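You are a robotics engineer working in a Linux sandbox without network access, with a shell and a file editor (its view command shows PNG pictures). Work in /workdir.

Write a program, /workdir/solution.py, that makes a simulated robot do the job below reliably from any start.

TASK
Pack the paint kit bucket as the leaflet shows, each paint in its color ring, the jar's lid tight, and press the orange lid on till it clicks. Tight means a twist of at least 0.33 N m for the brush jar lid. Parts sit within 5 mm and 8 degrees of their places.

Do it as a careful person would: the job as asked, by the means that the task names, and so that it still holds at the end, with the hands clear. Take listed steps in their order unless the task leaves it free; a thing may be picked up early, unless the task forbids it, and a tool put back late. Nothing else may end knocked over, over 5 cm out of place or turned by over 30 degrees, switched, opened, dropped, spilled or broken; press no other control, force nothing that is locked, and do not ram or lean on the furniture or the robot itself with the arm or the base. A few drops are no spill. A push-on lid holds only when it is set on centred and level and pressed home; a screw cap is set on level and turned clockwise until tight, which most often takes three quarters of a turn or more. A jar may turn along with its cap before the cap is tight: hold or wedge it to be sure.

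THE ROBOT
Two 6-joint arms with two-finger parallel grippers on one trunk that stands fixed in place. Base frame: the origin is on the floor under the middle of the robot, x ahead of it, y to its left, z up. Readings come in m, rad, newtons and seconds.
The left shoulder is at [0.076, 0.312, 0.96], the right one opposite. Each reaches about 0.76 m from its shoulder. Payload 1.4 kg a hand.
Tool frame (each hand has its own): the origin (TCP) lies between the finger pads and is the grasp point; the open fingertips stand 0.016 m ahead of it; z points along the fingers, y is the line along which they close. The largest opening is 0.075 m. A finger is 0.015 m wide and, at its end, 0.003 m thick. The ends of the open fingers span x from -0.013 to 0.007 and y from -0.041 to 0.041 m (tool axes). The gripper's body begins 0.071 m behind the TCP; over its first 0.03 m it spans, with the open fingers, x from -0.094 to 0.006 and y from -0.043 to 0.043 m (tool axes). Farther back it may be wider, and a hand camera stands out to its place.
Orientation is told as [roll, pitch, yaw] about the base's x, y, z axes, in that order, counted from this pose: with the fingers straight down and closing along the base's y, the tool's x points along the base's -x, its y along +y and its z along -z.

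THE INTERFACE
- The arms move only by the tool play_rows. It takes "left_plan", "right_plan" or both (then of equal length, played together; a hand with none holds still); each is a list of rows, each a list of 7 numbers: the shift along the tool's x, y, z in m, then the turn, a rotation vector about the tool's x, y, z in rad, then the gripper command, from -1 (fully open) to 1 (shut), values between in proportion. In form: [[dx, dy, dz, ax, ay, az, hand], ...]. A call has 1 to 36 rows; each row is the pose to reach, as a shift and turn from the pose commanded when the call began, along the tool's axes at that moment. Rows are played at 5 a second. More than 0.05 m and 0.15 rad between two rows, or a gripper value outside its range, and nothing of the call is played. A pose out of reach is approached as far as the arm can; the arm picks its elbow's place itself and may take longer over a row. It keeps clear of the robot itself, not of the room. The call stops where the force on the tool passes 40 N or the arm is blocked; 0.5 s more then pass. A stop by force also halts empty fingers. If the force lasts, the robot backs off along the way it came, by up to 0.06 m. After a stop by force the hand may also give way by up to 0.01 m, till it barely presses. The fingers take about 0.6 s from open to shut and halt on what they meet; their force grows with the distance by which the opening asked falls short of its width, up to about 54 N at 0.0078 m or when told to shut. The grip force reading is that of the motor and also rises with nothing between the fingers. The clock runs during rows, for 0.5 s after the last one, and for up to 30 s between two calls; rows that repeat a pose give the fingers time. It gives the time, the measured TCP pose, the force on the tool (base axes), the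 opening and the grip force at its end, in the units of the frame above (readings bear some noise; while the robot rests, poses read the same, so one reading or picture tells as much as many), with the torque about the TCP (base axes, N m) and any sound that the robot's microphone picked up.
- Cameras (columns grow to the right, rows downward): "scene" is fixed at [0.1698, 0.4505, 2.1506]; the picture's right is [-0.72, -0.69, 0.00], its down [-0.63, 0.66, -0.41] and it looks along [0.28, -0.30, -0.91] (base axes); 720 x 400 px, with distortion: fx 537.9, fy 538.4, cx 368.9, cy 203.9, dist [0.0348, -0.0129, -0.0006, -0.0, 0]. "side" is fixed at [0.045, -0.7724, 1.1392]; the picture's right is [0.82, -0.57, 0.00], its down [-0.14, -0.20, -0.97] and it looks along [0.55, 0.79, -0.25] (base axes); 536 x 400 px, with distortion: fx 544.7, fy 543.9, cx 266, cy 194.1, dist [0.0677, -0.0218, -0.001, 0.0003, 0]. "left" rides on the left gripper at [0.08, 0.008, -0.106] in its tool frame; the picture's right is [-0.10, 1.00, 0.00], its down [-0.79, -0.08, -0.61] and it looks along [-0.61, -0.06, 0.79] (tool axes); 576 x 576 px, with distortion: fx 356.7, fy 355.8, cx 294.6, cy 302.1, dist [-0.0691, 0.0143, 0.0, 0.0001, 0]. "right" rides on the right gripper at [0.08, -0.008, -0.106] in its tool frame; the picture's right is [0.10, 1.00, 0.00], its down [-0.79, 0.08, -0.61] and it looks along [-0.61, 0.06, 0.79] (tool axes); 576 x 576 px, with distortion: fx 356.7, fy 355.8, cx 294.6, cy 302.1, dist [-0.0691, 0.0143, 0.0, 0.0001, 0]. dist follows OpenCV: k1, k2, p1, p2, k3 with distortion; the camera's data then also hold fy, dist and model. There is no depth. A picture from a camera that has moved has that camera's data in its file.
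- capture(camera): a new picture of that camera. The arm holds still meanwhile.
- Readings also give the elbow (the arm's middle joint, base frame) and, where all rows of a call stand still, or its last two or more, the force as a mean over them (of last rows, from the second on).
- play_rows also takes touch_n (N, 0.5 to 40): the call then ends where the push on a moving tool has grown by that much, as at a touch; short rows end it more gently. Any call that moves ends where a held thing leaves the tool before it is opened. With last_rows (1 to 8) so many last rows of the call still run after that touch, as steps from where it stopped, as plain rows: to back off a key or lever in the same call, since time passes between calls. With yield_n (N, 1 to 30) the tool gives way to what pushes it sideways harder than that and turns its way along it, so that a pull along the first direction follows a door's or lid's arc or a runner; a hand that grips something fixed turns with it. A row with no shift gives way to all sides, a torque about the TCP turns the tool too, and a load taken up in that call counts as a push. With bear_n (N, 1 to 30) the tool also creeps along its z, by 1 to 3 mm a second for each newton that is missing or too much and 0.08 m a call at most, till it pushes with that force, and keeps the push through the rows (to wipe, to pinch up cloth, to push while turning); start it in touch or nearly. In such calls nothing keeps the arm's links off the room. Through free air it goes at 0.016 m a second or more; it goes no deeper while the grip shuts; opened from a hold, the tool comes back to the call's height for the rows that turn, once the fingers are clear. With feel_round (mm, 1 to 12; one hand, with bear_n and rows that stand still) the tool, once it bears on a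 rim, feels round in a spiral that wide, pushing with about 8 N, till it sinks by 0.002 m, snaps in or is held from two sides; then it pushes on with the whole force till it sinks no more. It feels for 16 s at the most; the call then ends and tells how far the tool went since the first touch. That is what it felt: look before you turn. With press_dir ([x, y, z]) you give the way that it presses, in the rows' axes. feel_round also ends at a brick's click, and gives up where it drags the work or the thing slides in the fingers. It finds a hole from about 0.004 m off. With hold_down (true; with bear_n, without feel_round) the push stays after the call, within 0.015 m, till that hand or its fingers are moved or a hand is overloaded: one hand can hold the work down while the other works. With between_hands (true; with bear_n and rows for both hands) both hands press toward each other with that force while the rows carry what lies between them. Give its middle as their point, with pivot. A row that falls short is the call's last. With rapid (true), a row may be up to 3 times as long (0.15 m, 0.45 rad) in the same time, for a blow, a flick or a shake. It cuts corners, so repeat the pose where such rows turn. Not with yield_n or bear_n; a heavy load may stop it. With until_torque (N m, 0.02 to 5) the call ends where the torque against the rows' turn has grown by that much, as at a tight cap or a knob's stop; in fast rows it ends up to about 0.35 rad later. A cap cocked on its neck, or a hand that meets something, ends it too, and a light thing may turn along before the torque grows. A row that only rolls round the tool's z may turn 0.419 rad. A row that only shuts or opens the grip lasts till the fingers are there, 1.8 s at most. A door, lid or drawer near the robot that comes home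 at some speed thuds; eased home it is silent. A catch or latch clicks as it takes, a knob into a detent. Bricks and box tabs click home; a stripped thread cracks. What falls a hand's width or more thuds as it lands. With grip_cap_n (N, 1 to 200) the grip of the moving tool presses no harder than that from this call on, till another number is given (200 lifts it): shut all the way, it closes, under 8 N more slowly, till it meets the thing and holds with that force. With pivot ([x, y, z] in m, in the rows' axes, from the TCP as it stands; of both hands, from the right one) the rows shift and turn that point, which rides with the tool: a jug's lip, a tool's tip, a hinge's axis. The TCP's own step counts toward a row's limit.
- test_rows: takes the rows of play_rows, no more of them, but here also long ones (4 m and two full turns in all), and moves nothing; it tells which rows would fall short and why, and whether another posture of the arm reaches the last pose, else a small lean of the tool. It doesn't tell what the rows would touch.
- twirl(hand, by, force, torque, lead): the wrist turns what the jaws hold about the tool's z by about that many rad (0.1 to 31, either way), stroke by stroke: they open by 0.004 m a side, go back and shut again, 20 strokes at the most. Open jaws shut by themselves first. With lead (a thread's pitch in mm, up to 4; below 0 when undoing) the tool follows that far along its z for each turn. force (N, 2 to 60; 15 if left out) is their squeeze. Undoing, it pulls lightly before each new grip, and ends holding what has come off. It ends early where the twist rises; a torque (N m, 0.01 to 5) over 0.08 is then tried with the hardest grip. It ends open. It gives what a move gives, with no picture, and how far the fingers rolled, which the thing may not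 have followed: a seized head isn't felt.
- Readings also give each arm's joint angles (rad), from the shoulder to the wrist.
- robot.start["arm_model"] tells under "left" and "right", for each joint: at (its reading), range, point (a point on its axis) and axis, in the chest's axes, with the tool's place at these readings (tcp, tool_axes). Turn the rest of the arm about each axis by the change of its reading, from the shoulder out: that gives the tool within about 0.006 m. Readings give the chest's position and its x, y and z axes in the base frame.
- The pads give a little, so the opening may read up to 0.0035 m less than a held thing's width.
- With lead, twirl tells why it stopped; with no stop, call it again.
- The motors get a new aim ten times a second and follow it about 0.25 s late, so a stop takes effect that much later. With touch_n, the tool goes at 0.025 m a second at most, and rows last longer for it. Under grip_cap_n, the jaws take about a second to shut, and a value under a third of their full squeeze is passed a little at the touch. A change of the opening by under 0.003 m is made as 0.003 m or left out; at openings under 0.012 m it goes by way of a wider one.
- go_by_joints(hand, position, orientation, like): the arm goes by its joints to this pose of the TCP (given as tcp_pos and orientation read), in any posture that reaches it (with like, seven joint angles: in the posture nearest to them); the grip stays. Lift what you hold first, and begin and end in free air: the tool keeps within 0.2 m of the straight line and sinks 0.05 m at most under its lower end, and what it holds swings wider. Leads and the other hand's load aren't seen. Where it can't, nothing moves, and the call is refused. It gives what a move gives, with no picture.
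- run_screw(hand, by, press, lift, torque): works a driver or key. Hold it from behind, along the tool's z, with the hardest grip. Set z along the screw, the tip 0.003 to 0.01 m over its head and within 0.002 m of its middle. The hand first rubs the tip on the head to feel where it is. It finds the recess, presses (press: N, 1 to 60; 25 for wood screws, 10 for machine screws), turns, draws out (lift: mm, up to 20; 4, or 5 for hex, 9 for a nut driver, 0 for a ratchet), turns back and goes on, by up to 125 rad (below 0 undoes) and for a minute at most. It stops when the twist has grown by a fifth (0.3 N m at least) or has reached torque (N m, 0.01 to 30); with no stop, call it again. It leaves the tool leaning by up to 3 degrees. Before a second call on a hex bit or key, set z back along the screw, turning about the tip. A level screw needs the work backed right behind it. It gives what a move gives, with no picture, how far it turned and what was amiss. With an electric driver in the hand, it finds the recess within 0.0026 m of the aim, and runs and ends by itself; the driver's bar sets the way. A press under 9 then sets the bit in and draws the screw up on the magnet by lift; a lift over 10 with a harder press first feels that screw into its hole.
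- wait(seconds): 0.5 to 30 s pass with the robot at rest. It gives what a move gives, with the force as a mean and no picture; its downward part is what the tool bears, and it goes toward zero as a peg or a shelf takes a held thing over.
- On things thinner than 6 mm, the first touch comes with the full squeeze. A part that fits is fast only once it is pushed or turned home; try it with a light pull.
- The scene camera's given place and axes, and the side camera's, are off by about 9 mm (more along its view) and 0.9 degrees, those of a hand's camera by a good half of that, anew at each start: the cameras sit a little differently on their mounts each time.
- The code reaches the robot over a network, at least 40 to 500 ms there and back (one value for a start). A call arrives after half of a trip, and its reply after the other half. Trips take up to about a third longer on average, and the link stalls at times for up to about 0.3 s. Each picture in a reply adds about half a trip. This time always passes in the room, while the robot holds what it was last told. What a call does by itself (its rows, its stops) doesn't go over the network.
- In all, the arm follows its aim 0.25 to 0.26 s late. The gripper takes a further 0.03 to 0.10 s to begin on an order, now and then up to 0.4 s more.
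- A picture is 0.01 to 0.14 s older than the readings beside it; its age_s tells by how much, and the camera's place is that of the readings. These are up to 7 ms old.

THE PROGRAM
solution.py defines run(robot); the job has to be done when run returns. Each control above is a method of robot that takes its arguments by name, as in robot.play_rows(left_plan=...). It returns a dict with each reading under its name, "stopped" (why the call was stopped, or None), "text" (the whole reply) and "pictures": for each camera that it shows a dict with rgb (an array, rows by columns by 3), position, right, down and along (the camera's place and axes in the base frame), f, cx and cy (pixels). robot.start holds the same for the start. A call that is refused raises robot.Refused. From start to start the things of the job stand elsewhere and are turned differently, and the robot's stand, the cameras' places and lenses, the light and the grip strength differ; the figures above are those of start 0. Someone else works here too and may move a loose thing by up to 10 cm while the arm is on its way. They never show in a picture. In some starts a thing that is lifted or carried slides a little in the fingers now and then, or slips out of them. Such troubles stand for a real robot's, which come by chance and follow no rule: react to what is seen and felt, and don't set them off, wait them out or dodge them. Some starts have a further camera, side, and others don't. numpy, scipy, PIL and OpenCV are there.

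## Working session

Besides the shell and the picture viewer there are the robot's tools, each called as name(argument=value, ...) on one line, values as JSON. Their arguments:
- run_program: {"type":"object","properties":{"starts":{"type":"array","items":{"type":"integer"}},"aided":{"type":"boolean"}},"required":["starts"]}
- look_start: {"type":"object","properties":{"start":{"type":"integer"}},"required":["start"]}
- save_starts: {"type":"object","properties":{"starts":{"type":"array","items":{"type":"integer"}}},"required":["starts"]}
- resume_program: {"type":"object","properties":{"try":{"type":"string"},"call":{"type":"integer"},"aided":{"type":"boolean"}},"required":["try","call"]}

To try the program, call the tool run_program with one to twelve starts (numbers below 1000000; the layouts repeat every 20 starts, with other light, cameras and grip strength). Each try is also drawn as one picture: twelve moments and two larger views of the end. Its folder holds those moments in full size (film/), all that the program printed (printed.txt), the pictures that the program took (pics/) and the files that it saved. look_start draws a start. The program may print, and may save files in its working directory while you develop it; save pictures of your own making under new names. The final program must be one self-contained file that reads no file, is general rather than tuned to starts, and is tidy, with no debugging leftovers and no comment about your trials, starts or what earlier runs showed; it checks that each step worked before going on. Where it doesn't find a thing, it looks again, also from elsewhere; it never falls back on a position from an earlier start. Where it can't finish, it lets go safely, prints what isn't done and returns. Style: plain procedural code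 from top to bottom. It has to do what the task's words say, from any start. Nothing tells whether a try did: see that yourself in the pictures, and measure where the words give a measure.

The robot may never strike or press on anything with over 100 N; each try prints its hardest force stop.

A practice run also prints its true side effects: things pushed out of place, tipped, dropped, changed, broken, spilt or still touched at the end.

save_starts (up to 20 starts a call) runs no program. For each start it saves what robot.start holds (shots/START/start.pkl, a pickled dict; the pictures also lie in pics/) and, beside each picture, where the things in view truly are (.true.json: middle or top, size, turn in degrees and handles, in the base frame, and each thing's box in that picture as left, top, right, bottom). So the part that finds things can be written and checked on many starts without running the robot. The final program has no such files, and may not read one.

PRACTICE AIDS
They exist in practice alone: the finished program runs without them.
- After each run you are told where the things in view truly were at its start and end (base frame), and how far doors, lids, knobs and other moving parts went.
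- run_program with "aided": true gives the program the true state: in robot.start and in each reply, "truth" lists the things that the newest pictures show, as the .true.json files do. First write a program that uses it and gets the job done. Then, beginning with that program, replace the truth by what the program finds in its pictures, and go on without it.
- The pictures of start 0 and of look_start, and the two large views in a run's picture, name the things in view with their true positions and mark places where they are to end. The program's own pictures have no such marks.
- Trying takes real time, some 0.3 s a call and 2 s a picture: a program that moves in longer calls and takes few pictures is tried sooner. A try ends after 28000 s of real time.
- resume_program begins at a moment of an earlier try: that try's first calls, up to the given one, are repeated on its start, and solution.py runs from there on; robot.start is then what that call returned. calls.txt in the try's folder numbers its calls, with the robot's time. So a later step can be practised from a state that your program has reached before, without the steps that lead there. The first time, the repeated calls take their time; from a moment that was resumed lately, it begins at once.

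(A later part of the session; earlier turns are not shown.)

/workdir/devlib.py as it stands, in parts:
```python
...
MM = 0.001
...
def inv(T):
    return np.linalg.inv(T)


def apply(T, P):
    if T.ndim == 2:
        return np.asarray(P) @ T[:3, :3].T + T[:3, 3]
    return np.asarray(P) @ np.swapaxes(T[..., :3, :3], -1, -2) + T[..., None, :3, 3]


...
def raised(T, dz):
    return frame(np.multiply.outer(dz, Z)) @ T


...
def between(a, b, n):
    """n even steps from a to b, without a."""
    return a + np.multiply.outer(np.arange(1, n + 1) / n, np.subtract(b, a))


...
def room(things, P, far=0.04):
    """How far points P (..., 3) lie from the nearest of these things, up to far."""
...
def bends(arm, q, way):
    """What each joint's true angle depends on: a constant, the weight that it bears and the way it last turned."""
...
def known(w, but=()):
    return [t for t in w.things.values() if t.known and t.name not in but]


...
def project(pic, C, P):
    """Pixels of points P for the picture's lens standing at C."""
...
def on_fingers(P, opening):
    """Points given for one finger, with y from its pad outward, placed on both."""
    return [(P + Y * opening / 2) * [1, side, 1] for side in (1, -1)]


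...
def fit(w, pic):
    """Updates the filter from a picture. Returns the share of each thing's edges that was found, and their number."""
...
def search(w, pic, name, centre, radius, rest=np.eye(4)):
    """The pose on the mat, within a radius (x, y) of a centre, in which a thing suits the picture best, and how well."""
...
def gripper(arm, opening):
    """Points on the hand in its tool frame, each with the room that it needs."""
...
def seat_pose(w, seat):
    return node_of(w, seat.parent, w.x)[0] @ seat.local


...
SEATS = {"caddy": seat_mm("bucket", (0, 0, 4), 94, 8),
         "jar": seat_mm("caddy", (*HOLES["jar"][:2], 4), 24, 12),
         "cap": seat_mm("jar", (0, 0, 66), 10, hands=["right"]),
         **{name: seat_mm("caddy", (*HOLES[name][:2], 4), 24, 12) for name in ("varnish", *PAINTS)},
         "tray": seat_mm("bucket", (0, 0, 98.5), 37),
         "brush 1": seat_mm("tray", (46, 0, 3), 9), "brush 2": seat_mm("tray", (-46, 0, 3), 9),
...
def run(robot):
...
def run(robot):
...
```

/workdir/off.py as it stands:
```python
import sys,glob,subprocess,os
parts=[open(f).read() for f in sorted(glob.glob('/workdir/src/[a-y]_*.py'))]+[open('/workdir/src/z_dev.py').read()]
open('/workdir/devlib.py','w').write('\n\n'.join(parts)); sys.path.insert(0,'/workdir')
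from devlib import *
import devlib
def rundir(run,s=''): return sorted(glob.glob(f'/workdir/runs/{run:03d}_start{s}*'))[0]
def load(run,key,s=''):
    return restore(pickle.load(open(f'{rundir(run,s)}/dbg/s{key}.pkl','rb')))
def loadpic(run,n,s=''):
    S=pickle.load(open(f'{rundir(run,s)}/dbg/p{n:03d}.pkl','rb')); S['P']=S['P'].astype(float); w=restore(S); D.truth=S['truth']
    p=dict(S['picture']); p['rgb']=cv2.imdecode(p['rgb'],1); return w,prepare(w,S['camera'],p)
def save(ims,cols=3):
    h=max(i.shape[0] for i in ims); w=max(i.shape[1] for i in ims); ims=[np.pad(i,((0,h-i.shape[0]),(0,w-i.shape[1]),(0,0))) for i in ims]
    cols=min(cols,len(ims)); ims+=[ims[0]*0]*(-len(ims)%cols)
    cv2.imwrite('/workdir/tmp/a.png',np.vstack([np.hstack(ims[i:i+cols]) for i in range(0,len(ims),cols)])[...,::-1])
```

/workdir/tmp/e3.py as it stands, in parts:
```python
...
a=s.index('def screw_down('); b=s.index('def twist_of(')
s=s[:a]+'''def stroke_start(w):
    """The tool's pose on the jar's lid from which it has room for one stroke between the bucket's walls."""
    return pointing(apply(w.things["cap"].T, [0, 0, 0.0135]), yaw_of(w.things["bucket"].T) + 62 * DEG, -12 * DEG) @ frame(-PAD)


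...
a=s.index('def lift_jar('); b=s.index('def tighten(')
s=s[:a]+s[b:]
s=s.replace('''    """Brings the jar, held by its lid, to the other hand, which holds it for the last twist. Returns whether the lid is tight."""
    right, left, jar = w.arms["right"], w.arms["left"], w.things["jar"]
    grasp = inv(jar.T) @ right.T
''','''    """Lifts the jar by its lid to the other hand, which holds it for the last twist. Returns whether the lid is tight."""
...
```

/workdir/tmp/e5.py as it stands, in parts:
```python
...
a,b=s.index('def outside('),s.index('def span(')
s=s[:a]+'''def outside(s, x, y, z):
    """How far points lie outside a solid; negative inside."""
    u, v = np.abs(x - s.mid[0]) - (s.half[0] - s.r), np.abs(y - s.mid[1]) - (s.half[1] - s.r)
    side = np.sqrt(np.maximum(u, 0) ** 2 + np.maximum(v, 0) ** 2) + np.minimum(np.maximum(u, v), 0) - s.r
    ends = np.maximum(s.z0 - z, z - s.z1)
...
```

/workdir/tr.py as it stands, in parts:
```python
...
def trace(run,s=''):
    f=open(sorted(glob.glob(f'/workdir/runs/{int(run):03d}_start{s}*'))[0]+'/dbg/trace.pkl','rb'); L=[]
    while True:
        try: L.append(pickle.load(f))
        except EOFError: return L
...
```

```bash
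cd /workdir; ./lg 36 8 | sed -n '/STEP 25/,/STEP 26/p' | cut -c1-150 | tail -9; python m.py 36 s=start8 159 160 161 raw k=.8
```

```text
[634] set brush 1 w 14.6 on tray [498.9 -26.2 102.3]
[637] look 156 r all 0.70 | brush 1 0.74/42 err [1.1 0.3 0.1] rel tilt 2.3/1
[641] look 157 r all 0.81 | brush 1 0.88/42 err [0.9 0.5 -0.6] rel tilt 0.5/1
[644] look 158 r all 0.80 | brush 1 0.88/43 err [0.6 0.3 -0.7] rel tilt 0.2/1
[647] look 159 r all 0.79 | brush 1 0.87/38 err [0.5 0.7 -0.8] rel tilt 1.0/0
[647] lower True from [-0.5 -0.1 13.4] to [0.5 0.2 0.4] drop 0 Fz 0.4->8.0
[651] look 160 r all 0.33 low:brush 10.0/81,tray0.0/261 | brush 1 0.02/81 err [-0. 0.4 -1.1] rel tilt 0.3/1
[651] set_down -> True
[651] == STEP 26 pack brush 2 real 1579
```

View /workdir/tmp/a.png

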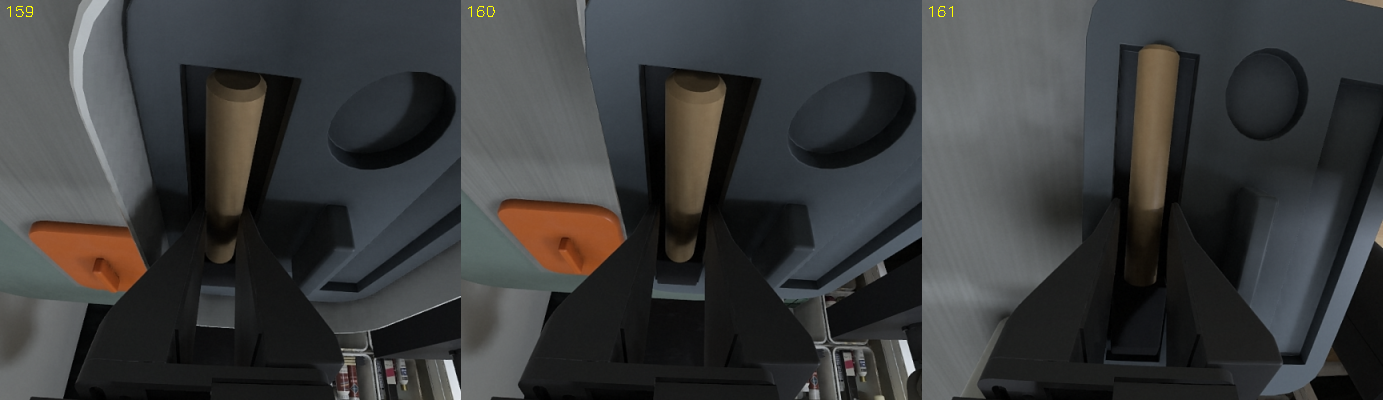

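```bash
cd /workdir; python - <<'E'
import pickle,numpy as np
def tr(d):
    f=open(f'/workdir/runs/{d}/dbg/trace.pkl','rb'); L={}
    while 1:
        try: r=pickle.load(f); L[r['call']]=r
        except EOFError: return L
for d,cs in (('036_start8',(647,648,649,650)),('036_start10',(689,690,691,692)),('036_start5',(1999,2000,2001,2002,2003,2021,2022,2023,48,49,50,51,52))):
    L=tr(d)
    for c in cs:
        if c in L: r=L[c]; h=r['hand']; print(d,c,h,r['reply'][h+'_opening'],r['reply'][h+'_finger_force'],r['reply'][h+'_ft_force'],(r['T'][:3,3]*1e3).round(1))
E
./lg 36 6 | sed -n '/STEP 25/,$p' | cut -c1-150 | head -20;  python m.py 36 s=start5 14 k=.8; cp tmp/a.png tmp/b.png;  python m.py 36 s=start6 197 200 k=.8;python -c "
import cv2,numpy as np
cv2.imwrite('/workdir/tmp/a.png',np.hstack([cv2.imread('/workdir/tmp/b.png'),cv2.imread('/workdir/tmp/a.png')]))"
```

```text
036_start8 648 right 0.0146 53.8 [0.1, 0.7, 2.0] [500.6 -39.9 119.8]
036_start8 649 right 0.0226 0.0 [1.2, 0.5, 0.6] [500.3 -39.9 120. ]
036_start8 650 right 0.0226 0.0 [-6.9, -3.9, -3.0] [498.8 -40.7 158.4]
036_start10 690 right 0.0145 58.2 [0.2, -0.5, 2.7] [508.3 -50.3 120.3]
036_start10 691 right 0.0226 0.1 [1.1, 0.0, 2.4] [508.4 -50.2 120.7]
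036_start10 692 right 0.0226 0.0 [-6.8, -2.8, -3.4] [506.9 -50.9 157.6]
036_start5 2000 right 0.0145 50.2 [2.6, 1.6, 9.4] [511.5 -74.9 118.6]
036_start5 2001 right 0.0145 49.7 [-2.4, -0.7, -1.8] [511.8 -74.7 120. ]
036_start5 2002 right 0.0224 0.1 [-1.8, 0.2, -2.5] [511.8 -74.6 120.5]
036_start5 2003 right 0.0224 0.0 [-5.6, -2.9, -2.3] [518.3 -71.9 175. ]
036_start5 2022 right 0.0149 50.1 [-1.6, -1.7, -1.1] [420.2 -62.9 119.5]
036_start5 2023 right 0.0224 0.1 [-1.2, -0.5, -1.8] [420.6 -62.7 119.8]
036_start5 48 right 0.0333 0.1 [0.1, 1.1, 13.0] [509.2 -21.1  22.2]
036_start5 49 right 0.0333 0.1 [-0.7, 0.5, 15.2] [506.8 -17.5  21.9]
036_start5 50 right 0.0333 0.2 [-0.3, 0.4, 15.2] [508.6 -20.9  21.7]
036_start5 51 right 0.0248 0.0 [-0.8, -1.3, 2.3] [509.9 -21.7  21.6]
036_start5 52 right 0.0337 0.1 [-2.0, -1.5, 1.0] [512.5 -20.6  23.9]
[783] == STEP 25 pack brush 1 real 1879
[783] take brush 1 at [416.9 -252.6 0.1] right merit 3.7 lean 30 bearing -90
[787] look 191 r all 0.61 | brush 1 0.66/97 err [13.1 -1.6 -6.6] tilt 0.0/0
[790] look 192 r all 0.73 | brush 1 0.75/93 err [13.1 -1.6 -6.6] tilt 0.0/0
[792] shut 14.9
[792] take -> True
[792] set brush 1 w 14.9 on tray [522.2 -63.6 102. ]
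[795] look 193 r all 0.78 | brush 1 0.86/57 err [0.9 -1.5 -0.9] rel tilt 3.6/3
[797] look 194 r all 0.68 | brush 1 0.66/56 err [0.6 -1.3 -1.4] rel tilt 0.6/0
[798] lower False from [-1. -0.6 16.8] to [-2.5 -0.9 13.7] drop 0 Fz 1.0->10.1
[801] look 195 r all 0.69 | brush 1 0.70/56 err [0.9 -0.5 -1.7] rel tilt 0.5/0
[802] lower False from [-0.6 -0.8 14.5] to [-1.4 -0. 14.9] drop 0 Fz 5.9->12.3
[805] look 196 r all 0.73 | brush 1 0.91/56 err [0.5 -0.3 -0.9] rel tilt 1.2/1
[809] look 197 r all 0.72 | brush 1 0.91/54 err [-0. -0.6 -1.3] rel tilt 0.5/0
[812] look 198 r all 0.71 | brush 1 0.87/55 err [0. -0.5 -2.1] rel tilt 0.9/0
[816] look 199 r all 0.69 | brush 1 0.70/56 err [0.6 -0.1 -2.3] rel tilt 0.8/0
[817] lower False from [-2.9 0.6 15.8] to [-3. 0.8 13.1] drop 0 Fz 1.1->10.9
[820] look 200 r all 0.70 | brush 1 0.79/58 err [0.3 -0. -3.4] rel tilt 1.2/0
[824] look 201 r all 0.71 | brush 1 0.86/58 err [0.5 0.2 -2.8] rel tilt 1.0/1
[825] lower False from [-1. 1.8 15.3] to [-1.2 2.2 12. ] drop 0 Fz 0.3->9.9
```

View /workdir/tmp/a.png

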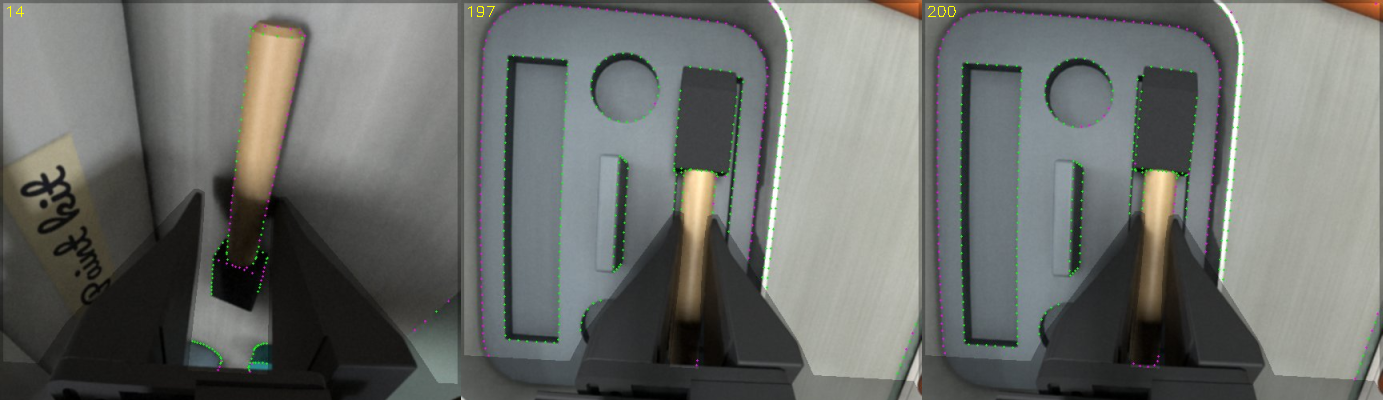

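```bash
cd /workdir; cat tr.py | head -20; python tr.py 36 796 803 6; python - <<'E'
from off import *
w,pic=loadpic(36,195,'6'); a=w.arms['right']; np.set_printoptions(precision=3)
print(a.q, a.limits.T, w.x[a.joint_slot].reshape(3,6)*1e3, (bends(a,a.q,a.way)*w.x[a.joint_slot].reshape(3,6)).sum(0))
P,n=gripper(a,a.opening); P=apply(a.T,P)
for t in known(w,['brush 1']):
    d=room([t],P,0.08)-n
    if d.min()<0.02: print(t.name,d.min(),apply(inv(a.T),P[d.argmin()]))
print(inv(a.T)@w.things['brush 1'].T)
E
ls runs/036_start6/film | head -20
```

```text
import sys,glob,pickle,numpy as np
np.set_printoptions(suppress=True,linewidth=220)
def trace(run,s=''):
    f=open(sorted(glob.glob(f'/workdir/runs/{int(run):03d}_start{s}*'))[0]+'/dbg/trace.pkl','rb'); L=[]
    while True:
        try: L.append(pickle.load(f))
        except EOFError: return L
if __name__=='__main__':
    I=lambda v:' '.join(f'{x:4.0f}' for x in v)
    for t in trace(sys.argv[1],sys.argv[4] if len(sys.argv)>4 else ''):
        if int(sys.argv[2])<=t['call']<=int(sys.argv[3]):
            h=t['hand']; print(t['call'],h[0],f"{len(t['aims']):2d}",'dq',I((t['q']-t['q0'])*1e3),'|lag',I((t['aims'][-1]-t['q'])*1e3),'|dT',I((t['T'][:3,3]-t['T0'][:3,3])*1e3),'|F',I(t['reply'][h+'_ft_force']),'|q',' '.join(f'{x:.2f}' for x in t['q']))
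796 r  6 dq    2  108  -21  -40   18    3 |lag   10   36  -43   29   21   11 |dT    7    0  -49 |F   -0   -0    1 |q 0.24 1.14 0.64 1.40 1.07 1.55
798 r 11 dq    1  -16   40  -22    4    5 |lag    9   52    9  -33   18    6 |dT   -2   -0   -3 |F    3   -0   10 |q 0.24 1.12 0.68 1.38 1.07 1.55
799 r  3 dq   -4   -3   -3   -5   -2    2 |lag    4    3    3    5    2   -2 |dT    2    0    2 |F    3    0    5 |q 0.23 1.12 0.68 1.37 1.07 1.56
800 r  4 dq    0   -5   18   -6    0   -1 |lag    4    8   -1    2    2   -1 |dT   -2   -0   -2 |F    7    1    6 |q 0.23 1.11 0.70 1.37 1.07 1.55
802 r 10 dq   -2  -18   37  -26  -10    1 |lag    6   53   13  -27   12   -3 |dT   -1    1    0 |F    4   -0   12 |q 0.23 1.10 0.73 1.34 1.06 1.56
803 r  2 dq   -2    1   -4    2   -2    0 |lag    2   -1    4   -2    2   -0 |dT    1   -1    1 |F    6    2    5 |q 0.23 1.10 0.73 1.34 1.06 1.56
[0.235 1.113 0.696 1.367 1.07  1.555] [[-2.583 -1.536  0.42  -1.536  0.035 -2.059]
 [ 3.019  2.059  3.054  1.536  3.107  2.059]] [[ -3.938  -2.036  -2.514 -70.279 -40.559  84.468]
 [  0.      1.33   -0.168   6.872   3.415   0.043]
 [ -2.302  -0.458  -0.111   0.395  -1.447  -0.519]] [-0.003  0.015 -0.003 -0.07  -0.04   0.084]
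tray 0.009982017236481327 [-0.012 -0.01   0.007]
bucket 0.012037091029568361 [-0.06   0.018 -0.052]
[[-0.008  0.862  0.507 -0.001]
 [ 1.     0.008  0.002  0.   ]
 [-0.002  0.507 -0.862  0.019]
 [ 0.     0.     0.     1.   ]]
00_0s.png
01_93s.png
02_148s.png
03_246s.png
04_387s.png
05_594s.png
06_910s.png
07_1126s.png
08_1391s.png
09_1711s.png
10_2104s.png
11_2464s.png
```

```bash
cd /workdir; python -c "
import cv2,numpy as np
I=[cv2.imread('/workdir/runs/036_start6/film/'+n) for n in ('09_1711s.png','10_2104s.png')]
print(I[0].shape); cv2.imwrite('/workdir/tmp/a.png',np.hstack(I))"; ./lg 36 6 | sed -n '/STEP 25/,$p' | grep lower | cut -c1-120 | head -30
```

```text
(400, 640, 3)
[798] lower False from [-1. -0.6 16.8] to [-2.5 -0.9 13.7] drop 0 Fz 1.0->10.1
[802] lower False from [-0.6 -0.8 14.5] to [-1.4 -0. 14.9] drop 0 Fz 5.9->12.3
[817] lower False from [-2.9 0.6 15.8] to [-3. 0.8 13.1] drop 0 Fz 1.1->10.9
[825] lower False from [-1. 1.8 15.3] to [-1.2 2.2 12. ] drop 0 Fz 0.3->9.9
[844] lower False from [3.8 0.4 20.5] to [9.5 2.2 17.5] drop 0 Fz 0.8->0.8
[863] lower False from [1.8 0.2 20.7] to [4.8 1. 14.9] drop 0 Fz -0.1->-0.7
[873] lower False from [-3.3 2. 16. ] to [1.1 4.7 14.8] drop 0 Fz 0.2->-0.1
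[883] lower False from [-4.2 0.7 9. ] to [-3.7 4.6 10.4] drop 0 Fz -0.2->-1.6
[896] lower False from [7.2 -3.7 23.3] to [5. -3.4 19.2] drop 0 Fz 0.8->-1.7
[904] lower False from [-1.9 -3.8 18.3] to [-2.8 -3.7 10.5] drop 0 Fz 0.3->12.1
[930] lower False from [-0.2 -0.1 17.3] to [4.3 0.6 18.7] drop 0 Fz -0.7->-0.6
[943] lower False from [4.3 -2.6 15.5] to [2.8 0.5 19.2] drop 0 Fz 0.5->-0.8
[962] lower False from [-3.5 -0.8 14.5] to [-4.3 -1. 13.8] drop 0 Fz 1.4->0.3
[977] lower False from [-8.8 1. 13.3] to [-9.1 1.7 18.5] drop 0 Fz 0.1->-1.2
[984] lower False from [-3.7 4.1 21.5] to [2.2 6. 20.7] drop 0 Fz -1.8->0.7
[1003] lower False from [-1. -1.1 15. ] to [2.1 -0.3 18.7] drop 0 Fz -1.1->-1.2
[1018] lower False from [-3.5 2.8 16. ] to [-4.2 2.4 14.6] drop 0 Fz 3.4->5.6
[1034] lower False from [-3.2 -0.8 11.8] to [-7. 0.4 10.6] drop 0 Fz 1.3->-0.1
[1046] lower False from [6.3 -2.9 18.7] to [6.4 -1.5 15.2] drop 0 Fz 1.0->-0.4
[1061] lower False from [-3.3 -3.3 15.9] to [0.4 -2.3 14.1] drop 0 Fz 0.4->0.4
[1083] lower False from [-0.4 0.1 12.1] to [1.8 1.8 16.7] drop 0 Fz 2.0->3.6
[1087] lower False from [-0. 0.4 15. ] to [-0.4 0.3 14.7] drop 0 Fz 0.7->2.5
[1106] lower False from [-3. -0.5 16.8] to [0.2 0.5 16.4] drop 0 Fz 0.4->1.4
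[1123] lower False from [0.8 1.1 13. ] to [-0.7 0.6 12. ] drop 0 Fz 6.7->2.9
[1127] lower False from [2.8 0.5 14.6] to [-1.1 -0.4 11.2] drop 0 Fz 0.7->1.7
[1137] lower False from [-5.1 -3.5 20.9] to [-3.5 -2.2 24.7] drop 0 Fz 0.7->-1.3
[1154] lower False from [-3. 1.7 16.4] to [-3.8 1.4 15.2] drop 0 Fz 2.6->4.9
[1167] lower False from [5.2 -1.9 16.5] to [1.7 -1.3 13.8] drop 0 Fz 2.6->1.6
[1174] lower False from [4.7 -0.9 15.5] to [6.9 -0.4 15.1] drop 0 Fz -1.6->0.4
[1192] lower False from [-1.7 -3.6 17.7] to [-2.3 -2.9 14.5] drop 0 Fz 0.2->0.8
```

View /workdir/tmp/a.png

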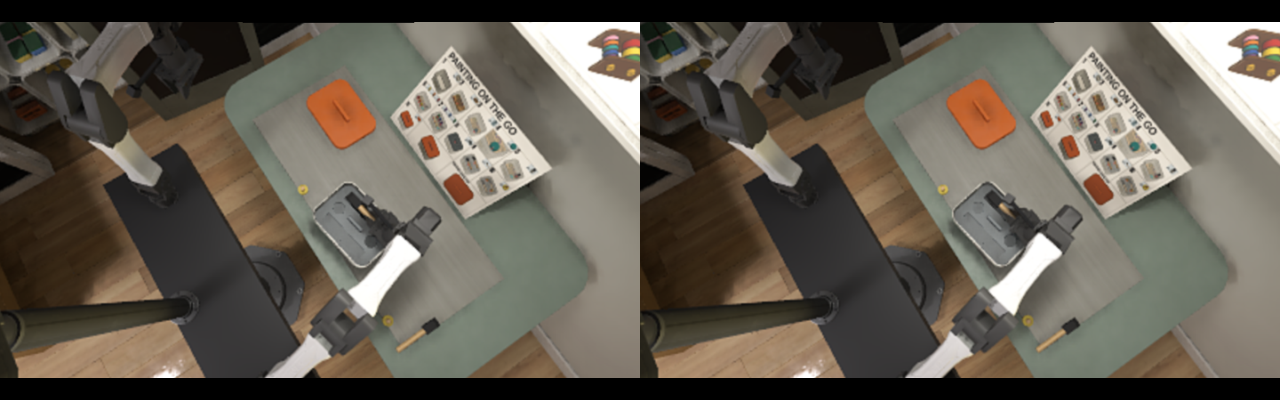

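```bash
cd /workdir; python tr.py 36 824 846 6 | cut -c1-150; python - <<'E'
from off import *
for n in (195,197,199):
    w,pic=loadpic(36,n,'6'); fit(w,pic); a=w.arms['right']; b=w.things['bucket']
    h=apply(inv(seat_pose(w,SEATS['brush 1'])),w.things['brush 1'].T[:3,3])
    rim=np.array([(x,y,.1355) for x in (.016,.03,.046,.055) for y in (-.1071,-.1097)])
    print(n,h*1e3, apply(inv(raised(a.T,0.0145-h[2]))@b.T,rim)[[0,1,4,5]]*1e3)
E
```

```text
825 r 10 dq    1  -14   40  -33    0    4 |lag   10   35   -8  -18   22    4 |dT   -0    0   -3 |F    5    0   10 |q 0.25 1.07 0.77 1.31 1.09 1.58
826 r  2 dq   -2   -0   -0   -1   -0    3 |lag    2    0    0    1    0   -3 |dT    0   -0    0 |F    5    1    5 |q 0.25 1.07 0.77 1.31 1.09 1.58
827 r  4 dq   -3   -6    9   -1   -0   -1 |lag    4  -19  -41   30    0   -2 |dT   -1   -1    0 |F    6    1    0 |q 0.24 1.06 0.78 1.31 1.09 1.58
829 r 10 dq    3   -0  -26   19   -2   -9 |lag    9  -19   -8   -0   17   13 |dT    1    1    7 |F    5    0    1 |q 0.25 1.06 0.75 1.33 1.09 1.57
830 r  9 dq   -5   -3   12  -16    0    5 |lag   11  -16  -12    3   22   12 |dT    2   -0   -1 |F    4    0    0 |q 0.24 1.06 0.77 1.31 1.09 1.58
831 r  9 dq    2   94 -162  117    6  -22 |lag   11   26  -20    7   19   10 |dT   -0    1   -6 |F   -0   -0    2 |q 0.24 1.16 0.60 1.43 1.09 1.55
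833 r 10 dq    0    3   -2   -1   -2    8 |lag   10   23  -38    9   16    9 |dT    0    0   -1 |F    0   -0   -0 |q 0.24 1.16 0.60 1.42 1.09 1.56
834 r 10 dq    1    7  -22    2   -5   -2 |lag    9   15  -40   14   17   11 |dT    3    1    2 |F    2    0    1 |q 0.24 1.17 0.58 1.43 1.09 1.56
835 r 10 dq   -4    3    0    8    0   -2 |lag   11   13  -56   20   19   13 |dT   -2   -1   -1 |F    1    0   -1 |q 0.24 1.17 0.58 1.43 1.09 1.56
837 r 10 dq    3   -0  -38   13    1   11 |lag   10   13  -41   11   18    9 |dT    4    3   10 |F   -0   -0    1 |q 0.24 1.17 0.54 1.45 1.09 1.57
838 r  8 dq   -2  -14   51  -22    1   -5 |lag   10   28  -75   23   18    9 |dT   -3   -1   -6 |F   -5   -2   -1 |q 0.24 1.15 0.59 1.43 1.09 1.56
839 r  9 dq   -1    6  -14    3   -2   -2 |lag   12   21  -68   16   19   12 |dT    1    0    1 |F   -6   -2   -1 |q 0.24 1.16 0.58 1.43 1.09 1.56
841 r  9 dq    3   23  -61   13   -0    4 |lag   10   -2  -10   -8   19   14 |dT    6    3    4 |F   -1    0   -0 |q 0.24 1.18 0.52 1.44 1.09 1.56
842 r  9 dq   -1  -30   53  -20    0   -2 |lag    9   28  -50   18   19   12 |dT   -2   -1    2 |F    0   -2    1 |q 0.24 1.15 0.57 1.42 1.09 1.56
843 r  8 dq   -2   -4   10   -6   -0    1 |lag   10   32  -40   15   19   12 |dT    0   -0   -0 |F   -1   -1    1 |q 0.24 1.15 0.58 1.42 1.09 1.56
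844 r 13 dq    1  -29   70  -77    2    8 |lag    9    5  -14    2   17    4 |dT    5    2   -3 |F    2    0    1 |q 0.24 1.12 0.65 1.34 1.09 1.57
845 r  1 dq   -2    2   -4    3   -0   -2 |lag    2   -2    4   -3    0    2 |dT    0   -0   -0 |F    2    1    1 |q 0.24 1.12 0.65 1.34 1.09 1.57
846 r  4 dq   -1  -11   32  -17   -2    0 |lag    4    8   -8   -1    2    1 |dT   -1   -0   -3 |F    1    1    0 |q 0.24 1.11 0.68 1.33 1.09 1.57
195 [-0.7 -0.7 14.5] [[-82.7 -29.4 -51.3]
 [-85.  -29.4 -52.6]
 [-82.8   0.6 -51.1]
 [-85.1   0.6 -52.4]]
197 [-3.7 -1.3 13.8] [[-82.6 -26.2 -50.5]
 [-84.9 -26.2 -51.8]
 [-82.7   3.8 -50.2]
 [-84.9   3.8 -51.6]]
199 [-2.7  1.1 15.8] [[-84.7 -27.3 -51.2]
 [-86.9 -27.3 -52.5]
 [-84.8   2.7 -50.8]
 [-87.1   2.7 -52.1]]
```

```bash
cd /workdir; for s in 10 5 8 6; do ./lg 36 $s | sed -n '/STEP 16/,/STEP 17/p' | grep "look .* l " | cut -c1-80; done; python - <<'E'
from off import *
import re,subprocess
ims=[]
for s in ('10','8'):
    L=subprocess.run(f"./lg 36 {s} | sed -n '/STEP 16/,/STEP 17/p' | grep 'look .* l '",shell=True,capture_output=True,text=True).stdout
    n=int(re.search(r'look (\d+)',L).group(1)); w,pic=loadpic(36,n,s); fit(w,pic); a=w.arms['right']
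    im=(255*(pic.image/255).clip(0,1)**0.5).astype('u1').copy()
    P,_=gripper(a,a.opening)
    for u in project(pic,pic.C,apply(a.T,P)): cv2.circle(im,tuple(int(v) for v in u),1,(255,0,0),-1)
    ims.append(im)
save(ims)
E
```

```text
[332] look 80 l all 0.83 | cap 0.96/43 err [0.5 0.2 -0. ] rel tilt 34.5/35
[1515] look 365 l all 0.74 | cap 0.96/44 err [-0.1 -0.7 -0.3] rel tilt 33.0/33
[373] look 88 l all 0.90 | cap 0.97/46 err [-0.4 0.2 0. ] rel tilt 34.6/34
[405] look 95 l all 0.78 | cap 0.89/44 err [-0.5 -0.1 -0.2] rel tilt 35.1/35
```

View /workdir/tmp/a.png

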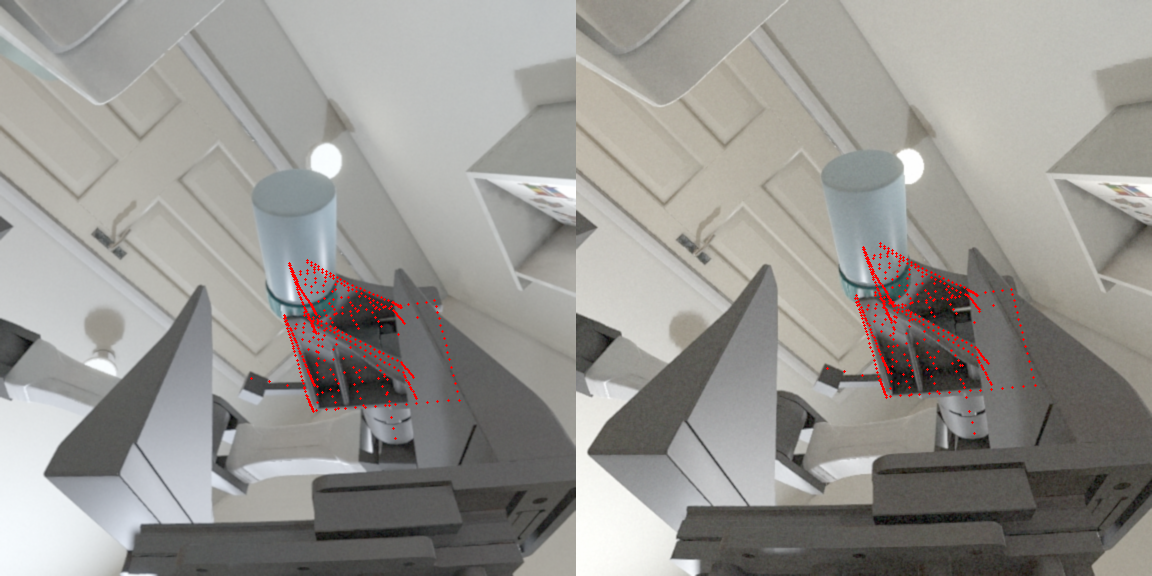

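```bash
cd /workdir; python - <<'E'
from off import *
ims=[]
for s,n in (('10',80),('5',365)):
    w,pic=loadpic(36,n,s); fit(w,pic); a=w.arms['right']; k=4
    im=cv2.resize((255*(pic.image/255).clip(0,1)**0.6).astype('u1'),None,fx=k,fy=k,interpolation=cv2.INTER_CUBIC)
    def line(P,c):
        P=np.concatenate([between(p,q,8) for p,q in zip(P,P[1:])])
        for u in project(pic,pic.C,apply(a.T,P)): cv2.circle(im,tuple(int(v) for v in (u+.5)*k),1,c,-1)
    for F in on_fingers(np.array([(-6,0,15),(-16.5,0,-1),(-42.5,1,-31),(-59,2,-50),(-66,3,-70)])*MM,a.opening): line(F,(255,0,0))
    for F in on_fingers(np.array([(-6,0,15),(-16.5,0,-1),(-42.5,1,-31),(-83,2,-51),(-94,3,-57),(-94,3,-71)])*MM,a.opening): line(F,(0,255,0))
    line(np.array([(6, 43, -71), (-94, 43, -71), (-94, -43, -71), (6, -43, -71), (6, 43, -71)])*MM,(0,0,255))
    u=project(pic,pic.C,apply(a.T,np.array([[-.04,0,-.04]])))[0]*k; x,y=u.astype(int)
    ims.append(im[y-330:y+400,x-350:x+420])
save(ims)
E
```

```text
(no output)
```

View /workdir/tmp/a.png

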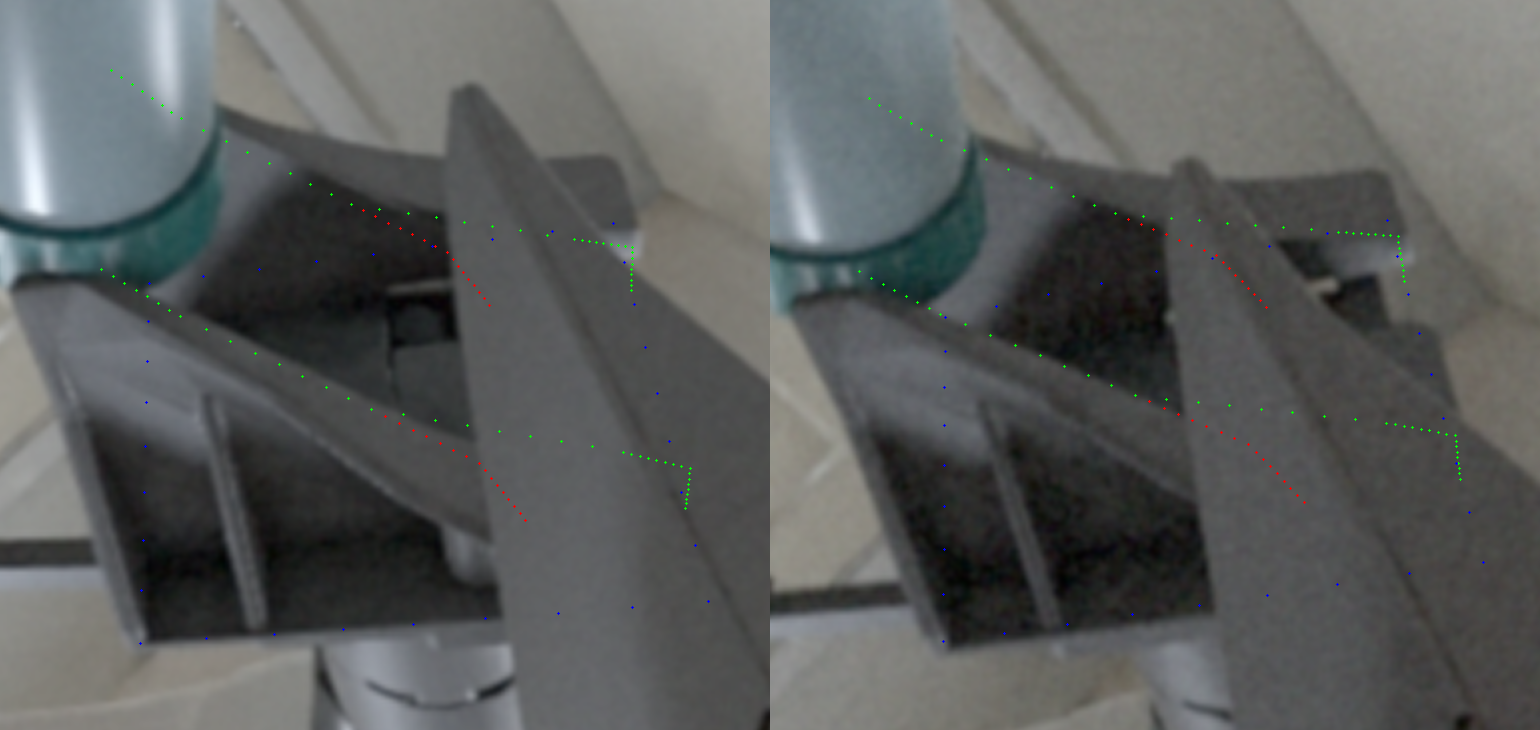

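```bash
cd /workdir; for s in 7 6; do ./lg 36 $s | sed -n '/STEP 13/,/STEP 17/p' | grep -v "look" | cut -c1-190 | head -34; done; for s in 5 8 9 10; do ./lg 36 $s | grep "set caddy\|set jar" | head -2; done
```

```text
[122] == STEP 13 pack bucket real 420
[122] take bucket at [634.8 -9.9 0.2] left merit 5.2 lean 37 bearing -0
[130] take -> False
[130] hunt bucket
[136] hunt -> None
[136] take bucket at [635.3 -9.5 0.3] left merit 5.2 lean 37 bearing -0
[145] shut 2.6
[145] take -> True
[145] set bucket w 2.6 on None [455. -30. 0.]
[153] lower True from [2.4 -0.8 6.1] to [5.2 -4. 2.9] drop 0 Fz 0.2->6.2
[157] set_down -> True
[157] == STEP 14 pack caddy real 485
[157] take caddy at [508.3 -295.3 -0.2] right merit 5.3 lean 30 bearing 90
[164] shut 9.6
[164] take -> True
[164] set caddy w 9.6 on bucket [461.6 -35.7 4. ]
[179] lower True from [-0. -0. 100.4] to [-0. 0.6 0.2] drop 0 Fz -3.2->0.5
[183] set_down -> True
[183] == STEP 15 pack jar real 542
[183] take jar at [530.8 185.7 0.4] left merit 4.7 lean 30 bearing 2
[197] shut 37.6
[197] take -> True
[197] set jar w 37.6 on caddy [425.3 -103.6 8. ]
[212] lower False from [-0.1 1.1 31.7] to [2.7 -1.3 23. ] drop 0 Fz 0.0->4.2
[222] lower True from [-0.4 -1. 30.7] to [-1.1 -1.9 0. ] drop 0 Fz 0.4->5.3
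[226] set_down -> True
[226] == STEP 16 pack cap real 637
[226] take cap at [586.4 -427. 0. ] right merit 5.5 lean 22 bearing -0
[235] shut 43.8
[235] take -> True
[235] set cap w 43.8 on None [469.3 -317.4 0. ]
[244] lower True from [0.8 0.2 6.1] to [2.4 0.3 -0.6] drop 0 Fz 0.7->3.4
[248] set_down -> True
[248] take cap at [470.2 -316.9 0. ] right merit 4.2 lean 0 bearing 0
[127] == STEP 13 pack bucket real 419
[127] take bucket at [636.6 -4. 0.4] left merit 5.2 lean 37 bearing 0
[140] shut 2.6
[140] take -> True
[140] set bucket w 2.6 on None [455. -30. 0.]
[149] lower True from [1.1 -2.6 5.5] to [6.6 -7.2 7.2] drop 0 Fz 0.8->8.3
[153] set_down -> True
[153] == STEP 14 pack caddy real 465
[153] take caddy at [511.7 -289.1 -0.3] right merit 5.3 lean 30 bearing 90
[161] shut 9.6
[161] take -> True
[161] set caddy w 9.6 on bucket [460.4 -31. 4. ]
[185] lower True from [-0.1 0.2 101.4] to [0.5 0.3 -0.1] drop 0 Fz -0.4->1.5
[189] set_down -> True
[189] == STEP 15 pack jar real 543
[189] take jar at [532.4 190.9 0.5] left merit 4.6 lean 30 bearing -1
[193] take -> False
[193] hunt jar
[197] hunt -> None
[197] take jar at [532.1 190.5 0.5] left merit 4.7 lean 30 bearing -1
[203] shut 37.7
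[203] take -> True
[203] set jar w 37.7 on caddy [425.5 -104.9 7.2]
[220] lower False from [0.1 1.1 32. ] to [0.7 -2.5 19.1] drop 0 Fz 0.5->10.2
[233] lower False from [-0.3 0.5 31.2] to [-1.5 0.6 21.8] drop 0 Fz 0.7->7.4
[243] lower True from [-2.4 0.8 32.3] to [-1. -1.6 0.1] drop 0 Fz 0.3->2.3
[247] set_down -> True
[247] == STEP 16 pack cap real 669
[247] take cap at [425.6 -396.4 0.1] right merit 3.9 lean 0 bearing 90
[256] shut 43.9
[256] take -> True
[256] set cap w 43.9 on jar [424.3 -104.7 74.6]
[276] lower False from [0.9 0.2 17.8] to [2.8 1.4 9.8] drop 0 Fz 1.2->8.7
[284] lower False from [0.3 0.1 17.9] to [4.7 2.2 9.3] drop 0 Fz -0.3->5.6
[179] set caddy w 9.9 on bucket [456.8 -38.2 4. ]
[208] set jar w 38.0 on caddy [423.5 -104.8 7.3]
[161] set caddy w 9.7 on bucket [464.4 -34.1 4. ]
[190] set jar w 37.2 on caddy [415.1 -89.8 8. ]
[193] set caddy w 9.7 on bucket [456.9 -29.8 4. ]
[221] set jar w 37.7 on caddy [424. -98. 7.7]
[158] set caddy w 9.7 on bucket [465.2 -37.9 4. ]
[186] set jar w 37.4 on caddy [430.1 -105.4 7.9]
```

```bash
cd /workdir; ./lg 36 7 | sed -n '/^.248. take cap/,$p' | cut -c1-330 | head -36; python tr.py 36 268 300 7 | cut -c1-150
```

```text
[248] take cap at [470.2 -316.9 0. ] right merit 4.2 lean 0 bearing 0
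[250] look 66 r all 0.76 | cap 0.79/56 err [6.8 -4.9 -4.6] tilt 0.0/0
[253] look 67 r all 0.69 | cap 0.70/60 err [6.8 -4.9 -4.4] tilt 0.0/0
[254] shut 43.6
[254] take -> True
[254] set cap w 43.6 on jar [425.5 -103.5 73.6]
[258] look 68 r all 0.69 | cap 0.58/43 err [-0. 0.5 0.4] rel tilt 0.3/0
[261] look 69 r all 0.68 low:jar0.1/18 | cap 0.47/43 err [-0. 0.4 0.3] rel tilt 0.2/0
[264] look 70 r all 0.69 | cap 0.65/23 err [0.7 0.5 0.5] rel tilt 0.5/0
[264] lower True from [-0.5 -0.6 19.3] to [0.3 0.5 0.5] drop 0 Fz 0.6->7.1
[268] look 71 r all 0.70 | cap 0.48/56 err [0.3 0.9 0.2] rel tilt 0.3/0
[268] set_down -> True
[272] look 72 r all 0.77 | cap 0.65/43 err [0.3 0.8 0.2] rel tilt 0.4/0
[274] look 73 r all 0.67 | cap 0.52/48 err [0.3 0.8 0.2] rel tilt 0.5/0
[275] shut 43.8
[277] ! play_rows {} right hand out of reach, approached as far as the arm can: row 5 (row 5: joint 4 at its end (1 is at the shoulder); short by 0.011 m and 0.017 rad)
[280] look 74 r all 0.56 | cap 0.43/47 err [-0.2 2.1 -1.1] rel tilt 0.8/0
[284] shut 43.2
[289] look 75 r all 0.32 low:bucket0.3/129,caddy0.1/188,jar0.4/25 | cap 0.79/34 err [4.4 1.9 -0.8] rel tilt 1.2/0
[290] shut 41.6
[295] look 76 r all 0.03 low:bucket0.0/84,caddy0.0/308,cap0.0/36,jar0.0/23 | cap 0.00/36 err [4.4 1.9 -0.8] rel tilt 1.2/0
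[296] shut 23.2
[298] screw_down -> False
[298] take cap at [443.5 -107. 73. ] right merit 5.1 lean 1 bearing 82
[302] look 77 r all 0.12 low:bucket0.1/171,caddy0.0/359,cap0.1/39,jar0.3/22 | cap 0.05/39 err [4.4 1.7 -0.5] rel tilt 1.2/0
[302] take -> False
[302] hunt bucket
[306] look 78 r all 0.35 low:bucket0.0/343,caddy0.0/269,cap0.0/43,jar0.0/39 | cap 0.00/43 err [4.4 1.7 -0.5] rel tilt 1.2/0
[306] locate -> ['bucket']
[307] look 79 r all 0.71 low:caddy0.1/145,cap0.1/44,jar0.0/21 | cap 0.14/44 err [4.2 2.1 -0.4] rel tilt 1.2/0
[307] hunt -> None
[307] hunt cap
[309] look 80 r all 0.84 | cap 0.88/26 err [0.4 0. 1.7] rel tilt 1.6/0
[310] look 81 r all 0.84 | cap 0.92/26 err [0.1 -0.2 2.2] rel tilt 1.4/0
[310] hunt -> None
[313] look 82 r all 0.78 | cap 0.55/49 err [1.3 0.6 0.7] rel tilt 1.5/0
269 r  4 dq   -1  -73 -128  134    0   -1 |lag    3   -8  -15   13    9    3 |dT    1    1   62 |F    1    0    0 |q 0.51 0.74 0.95 1.44 1.55 -0.25
270 r  4 dq   72   35  -24   43  108 -213 |lag    4   21  -18    6   15  -16 |dT   -3    2   -3 |F   -4   -2   -1 |q 0.59 0.77 0.93 1.48 1.65 -0.46
271 r  6 dq  -11  100   21  -49   -0  -15 |lag   -8   31   -4    3  -10  -14 |dT    4   -1  -47 |F    0    1    2 |q 0.58 0.87 0.95 1.43 1.65 -0.48
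273 r  7 dq   -3  176  -99   43  -11   -3 |lag   -8   36  -36   20   -9  -12 |dT   -2   -1  -50 |F   -6   -4   -0 |q 0.57 1.05 0.85 1.48 1.64 -0.48
275 r  3 dq   -2    7  -12    9   -3    1 |lag   -6   29  -24   11   -6  -12 |dT    0   -0    0 |F   -6   -4   -1 |q 0.57 1.05 0.84 1.49 1.64 -0.48
276 r 12 dq  -62  104 -191  106  -70  375 |lag   -9   81   18 -128  -13   16 |dT    1    2   -2 |F   -5   -3   14 |q 0.51 1.16 0.65 1.59 1.57 -0.11
277 r  5 dq   -1  -15   22   -9   -1    1 |lag    1   15  -22    9    1   -1 |dT   -1   -1    1 |F    4    4    6 |q 0.51 1.14 0.67 1.58 1.57 -0.11
278 r  3 dq   -0   -4   24  -30   -1   -1 |lag    0    4  -24   30    1    1 |dT    1    1   -5 |F    1    1    2 |q 0.51 1.14 0.70 1.55 1.57 -0.11
279 r  9 dq   54  -57  128 -109   65 -305 |lag    7  -30  -31   72   11  -16 |dT    6    1   -6 |F    6    4   -0 |q 0.56 1.08 0.82 1.44 1.63 -0.41
281 r 13 dq   17   12  -51   22   25 -131 |lag    5   10  -18   50   14  -14 |dT    8    4    8 |F   -2   -1    1 |q 0.58 1.09 0.77 1.47 1.66 -0.54
282 r 10 dq   -4  -28   22   -8    1    3 |lag    6  -14  -31   58   14  -13 |dT   -0   -1    6 |F    4    2    2 |q 0.58 1.07 0.80 1.46 1.66 -0.54
283 r 10 dq   -0   47  -22   10   -0   -3 |lag    7   10  -23   48   14  -10 |dT   -2   -1  -14 |F   -3   -2    1 |q 0.58 1.11 0.77 1.47 1.66 -0.54
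284 r  3 dq    1   -1    2   -0    1   -1 |lag    6   11  -25   48   13   -9 |dT   -0   -0   -0 |F   -3   -2    1 |q 0.58 1.11 0.78 1.47 1.66 -0.54
285 r 12 dq  -59  130 -253  127  -53  362 |lag  -13   69  -51  -79  -45   37 |dT    4    2   -1 |F   -8   -2    9 |q 0.52 1.24 0.52 1.59 1.61 -0.18
286 r  5 dq   -0  -15   27  -11    3   -0 |lag    0   15  -27   11   -3    0 |dT   -1   -1    0 |F    4    3    6 |q 0.52 1.23 0.55 1.58 1.61 -0.18
287 r  3 dq    0    2    0  -18   -1   -0 |lag   -0   13  -28   29   -2    1 |dT    3    2   -2 |F    0    0    1 |q 0.52 1.23 0.55 1.57 1.61 -0.18
288 r  9 dq   42  -89  195 -122   31 -286 |lag    8  -30  -34   72   13  -15 |dT   -1   -1   -5 |F    4    3   -1 |q 0.56 1.14 0.75 1.44 1.64 -0.47
290 r  3 dq    0    1   -5    4    9   -7 |lag    8  -32  -30   69    4   -8 |dT    1   -1    1 |F    3    2    0 |q 0.56 1.14 0.74 1.45 1.65 -0.48
291 r 12 dq  -52  215 -408  216  -60  240 |lag  -15  118    8 -148  -31   48 |dT    5    1   -4 |F   -2    1   24 |q 0.51 1.36 0.33 1.66 1.59 -0.24
292 r  7 dq   -1  -92  161  -90   -1   13 |lag    1   92 -161   90    1  -13 |dT   -1    0    4 |F    2    1    7 |q 0.51 1.26 0.49 1.57 1.59 -0.22
293 r  3 dq    0   -5   23  -17   -2   -1 |lag    1   97 -184  108    2  -12 |dT   -0    0   -3 |F   -0   -0    3 |q 0.51 1.26 0.52 1.56 1.59 -0.23
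294 r  9 dq   38  -10   26 -116   67 -305 |lag    8  -15  -77   76   13  -14 |dT   28    8   -6 |F    4    2   -1 |q 0.54 1.25 0.54 1.44 1.65 -0.53
296 r  3 dq    1  -20   20   -6   -7   -9 |lag    7    6  -97   82   20   -5 |dT   -1    1    5 |F    6    3    0 |q 0.55 1.23 0.56 1.43 1.65 -0.54
297 r  3 dq   -1   12  -20   13   -3    1 |lag    8   -6  -77   69   23   -6 |dT   -0    1    0 |F    1    1   -0 |q 0.54 1.24 0.54 1.45 1.64 -0.54
298 r  6 dq    1 -212  206  -94   17    7 |lag   10  -15  -63   59   14    9 |dT    1   -2   49 |F    6    4   -0 |q 0.54 1.03 0.75 1.35 1.66 -0.53
299 r  4 dq    9 -164   30   13    9    6 |lag    3    1  -61   56   14    6 |dT   -1    3   68 |F    4    3    2 |q 0.55 0.86 0.78 1.37 1.67 -0.52
300 r  5 dq  -32  -51  140   70 -134 -368 |lag   -7   -9  -65   79  -16  -29 |dT  -28  -20  -14 |F    5    4    1 |q 0.52 0.81 0.92 1.44 1.53 -0.89
```

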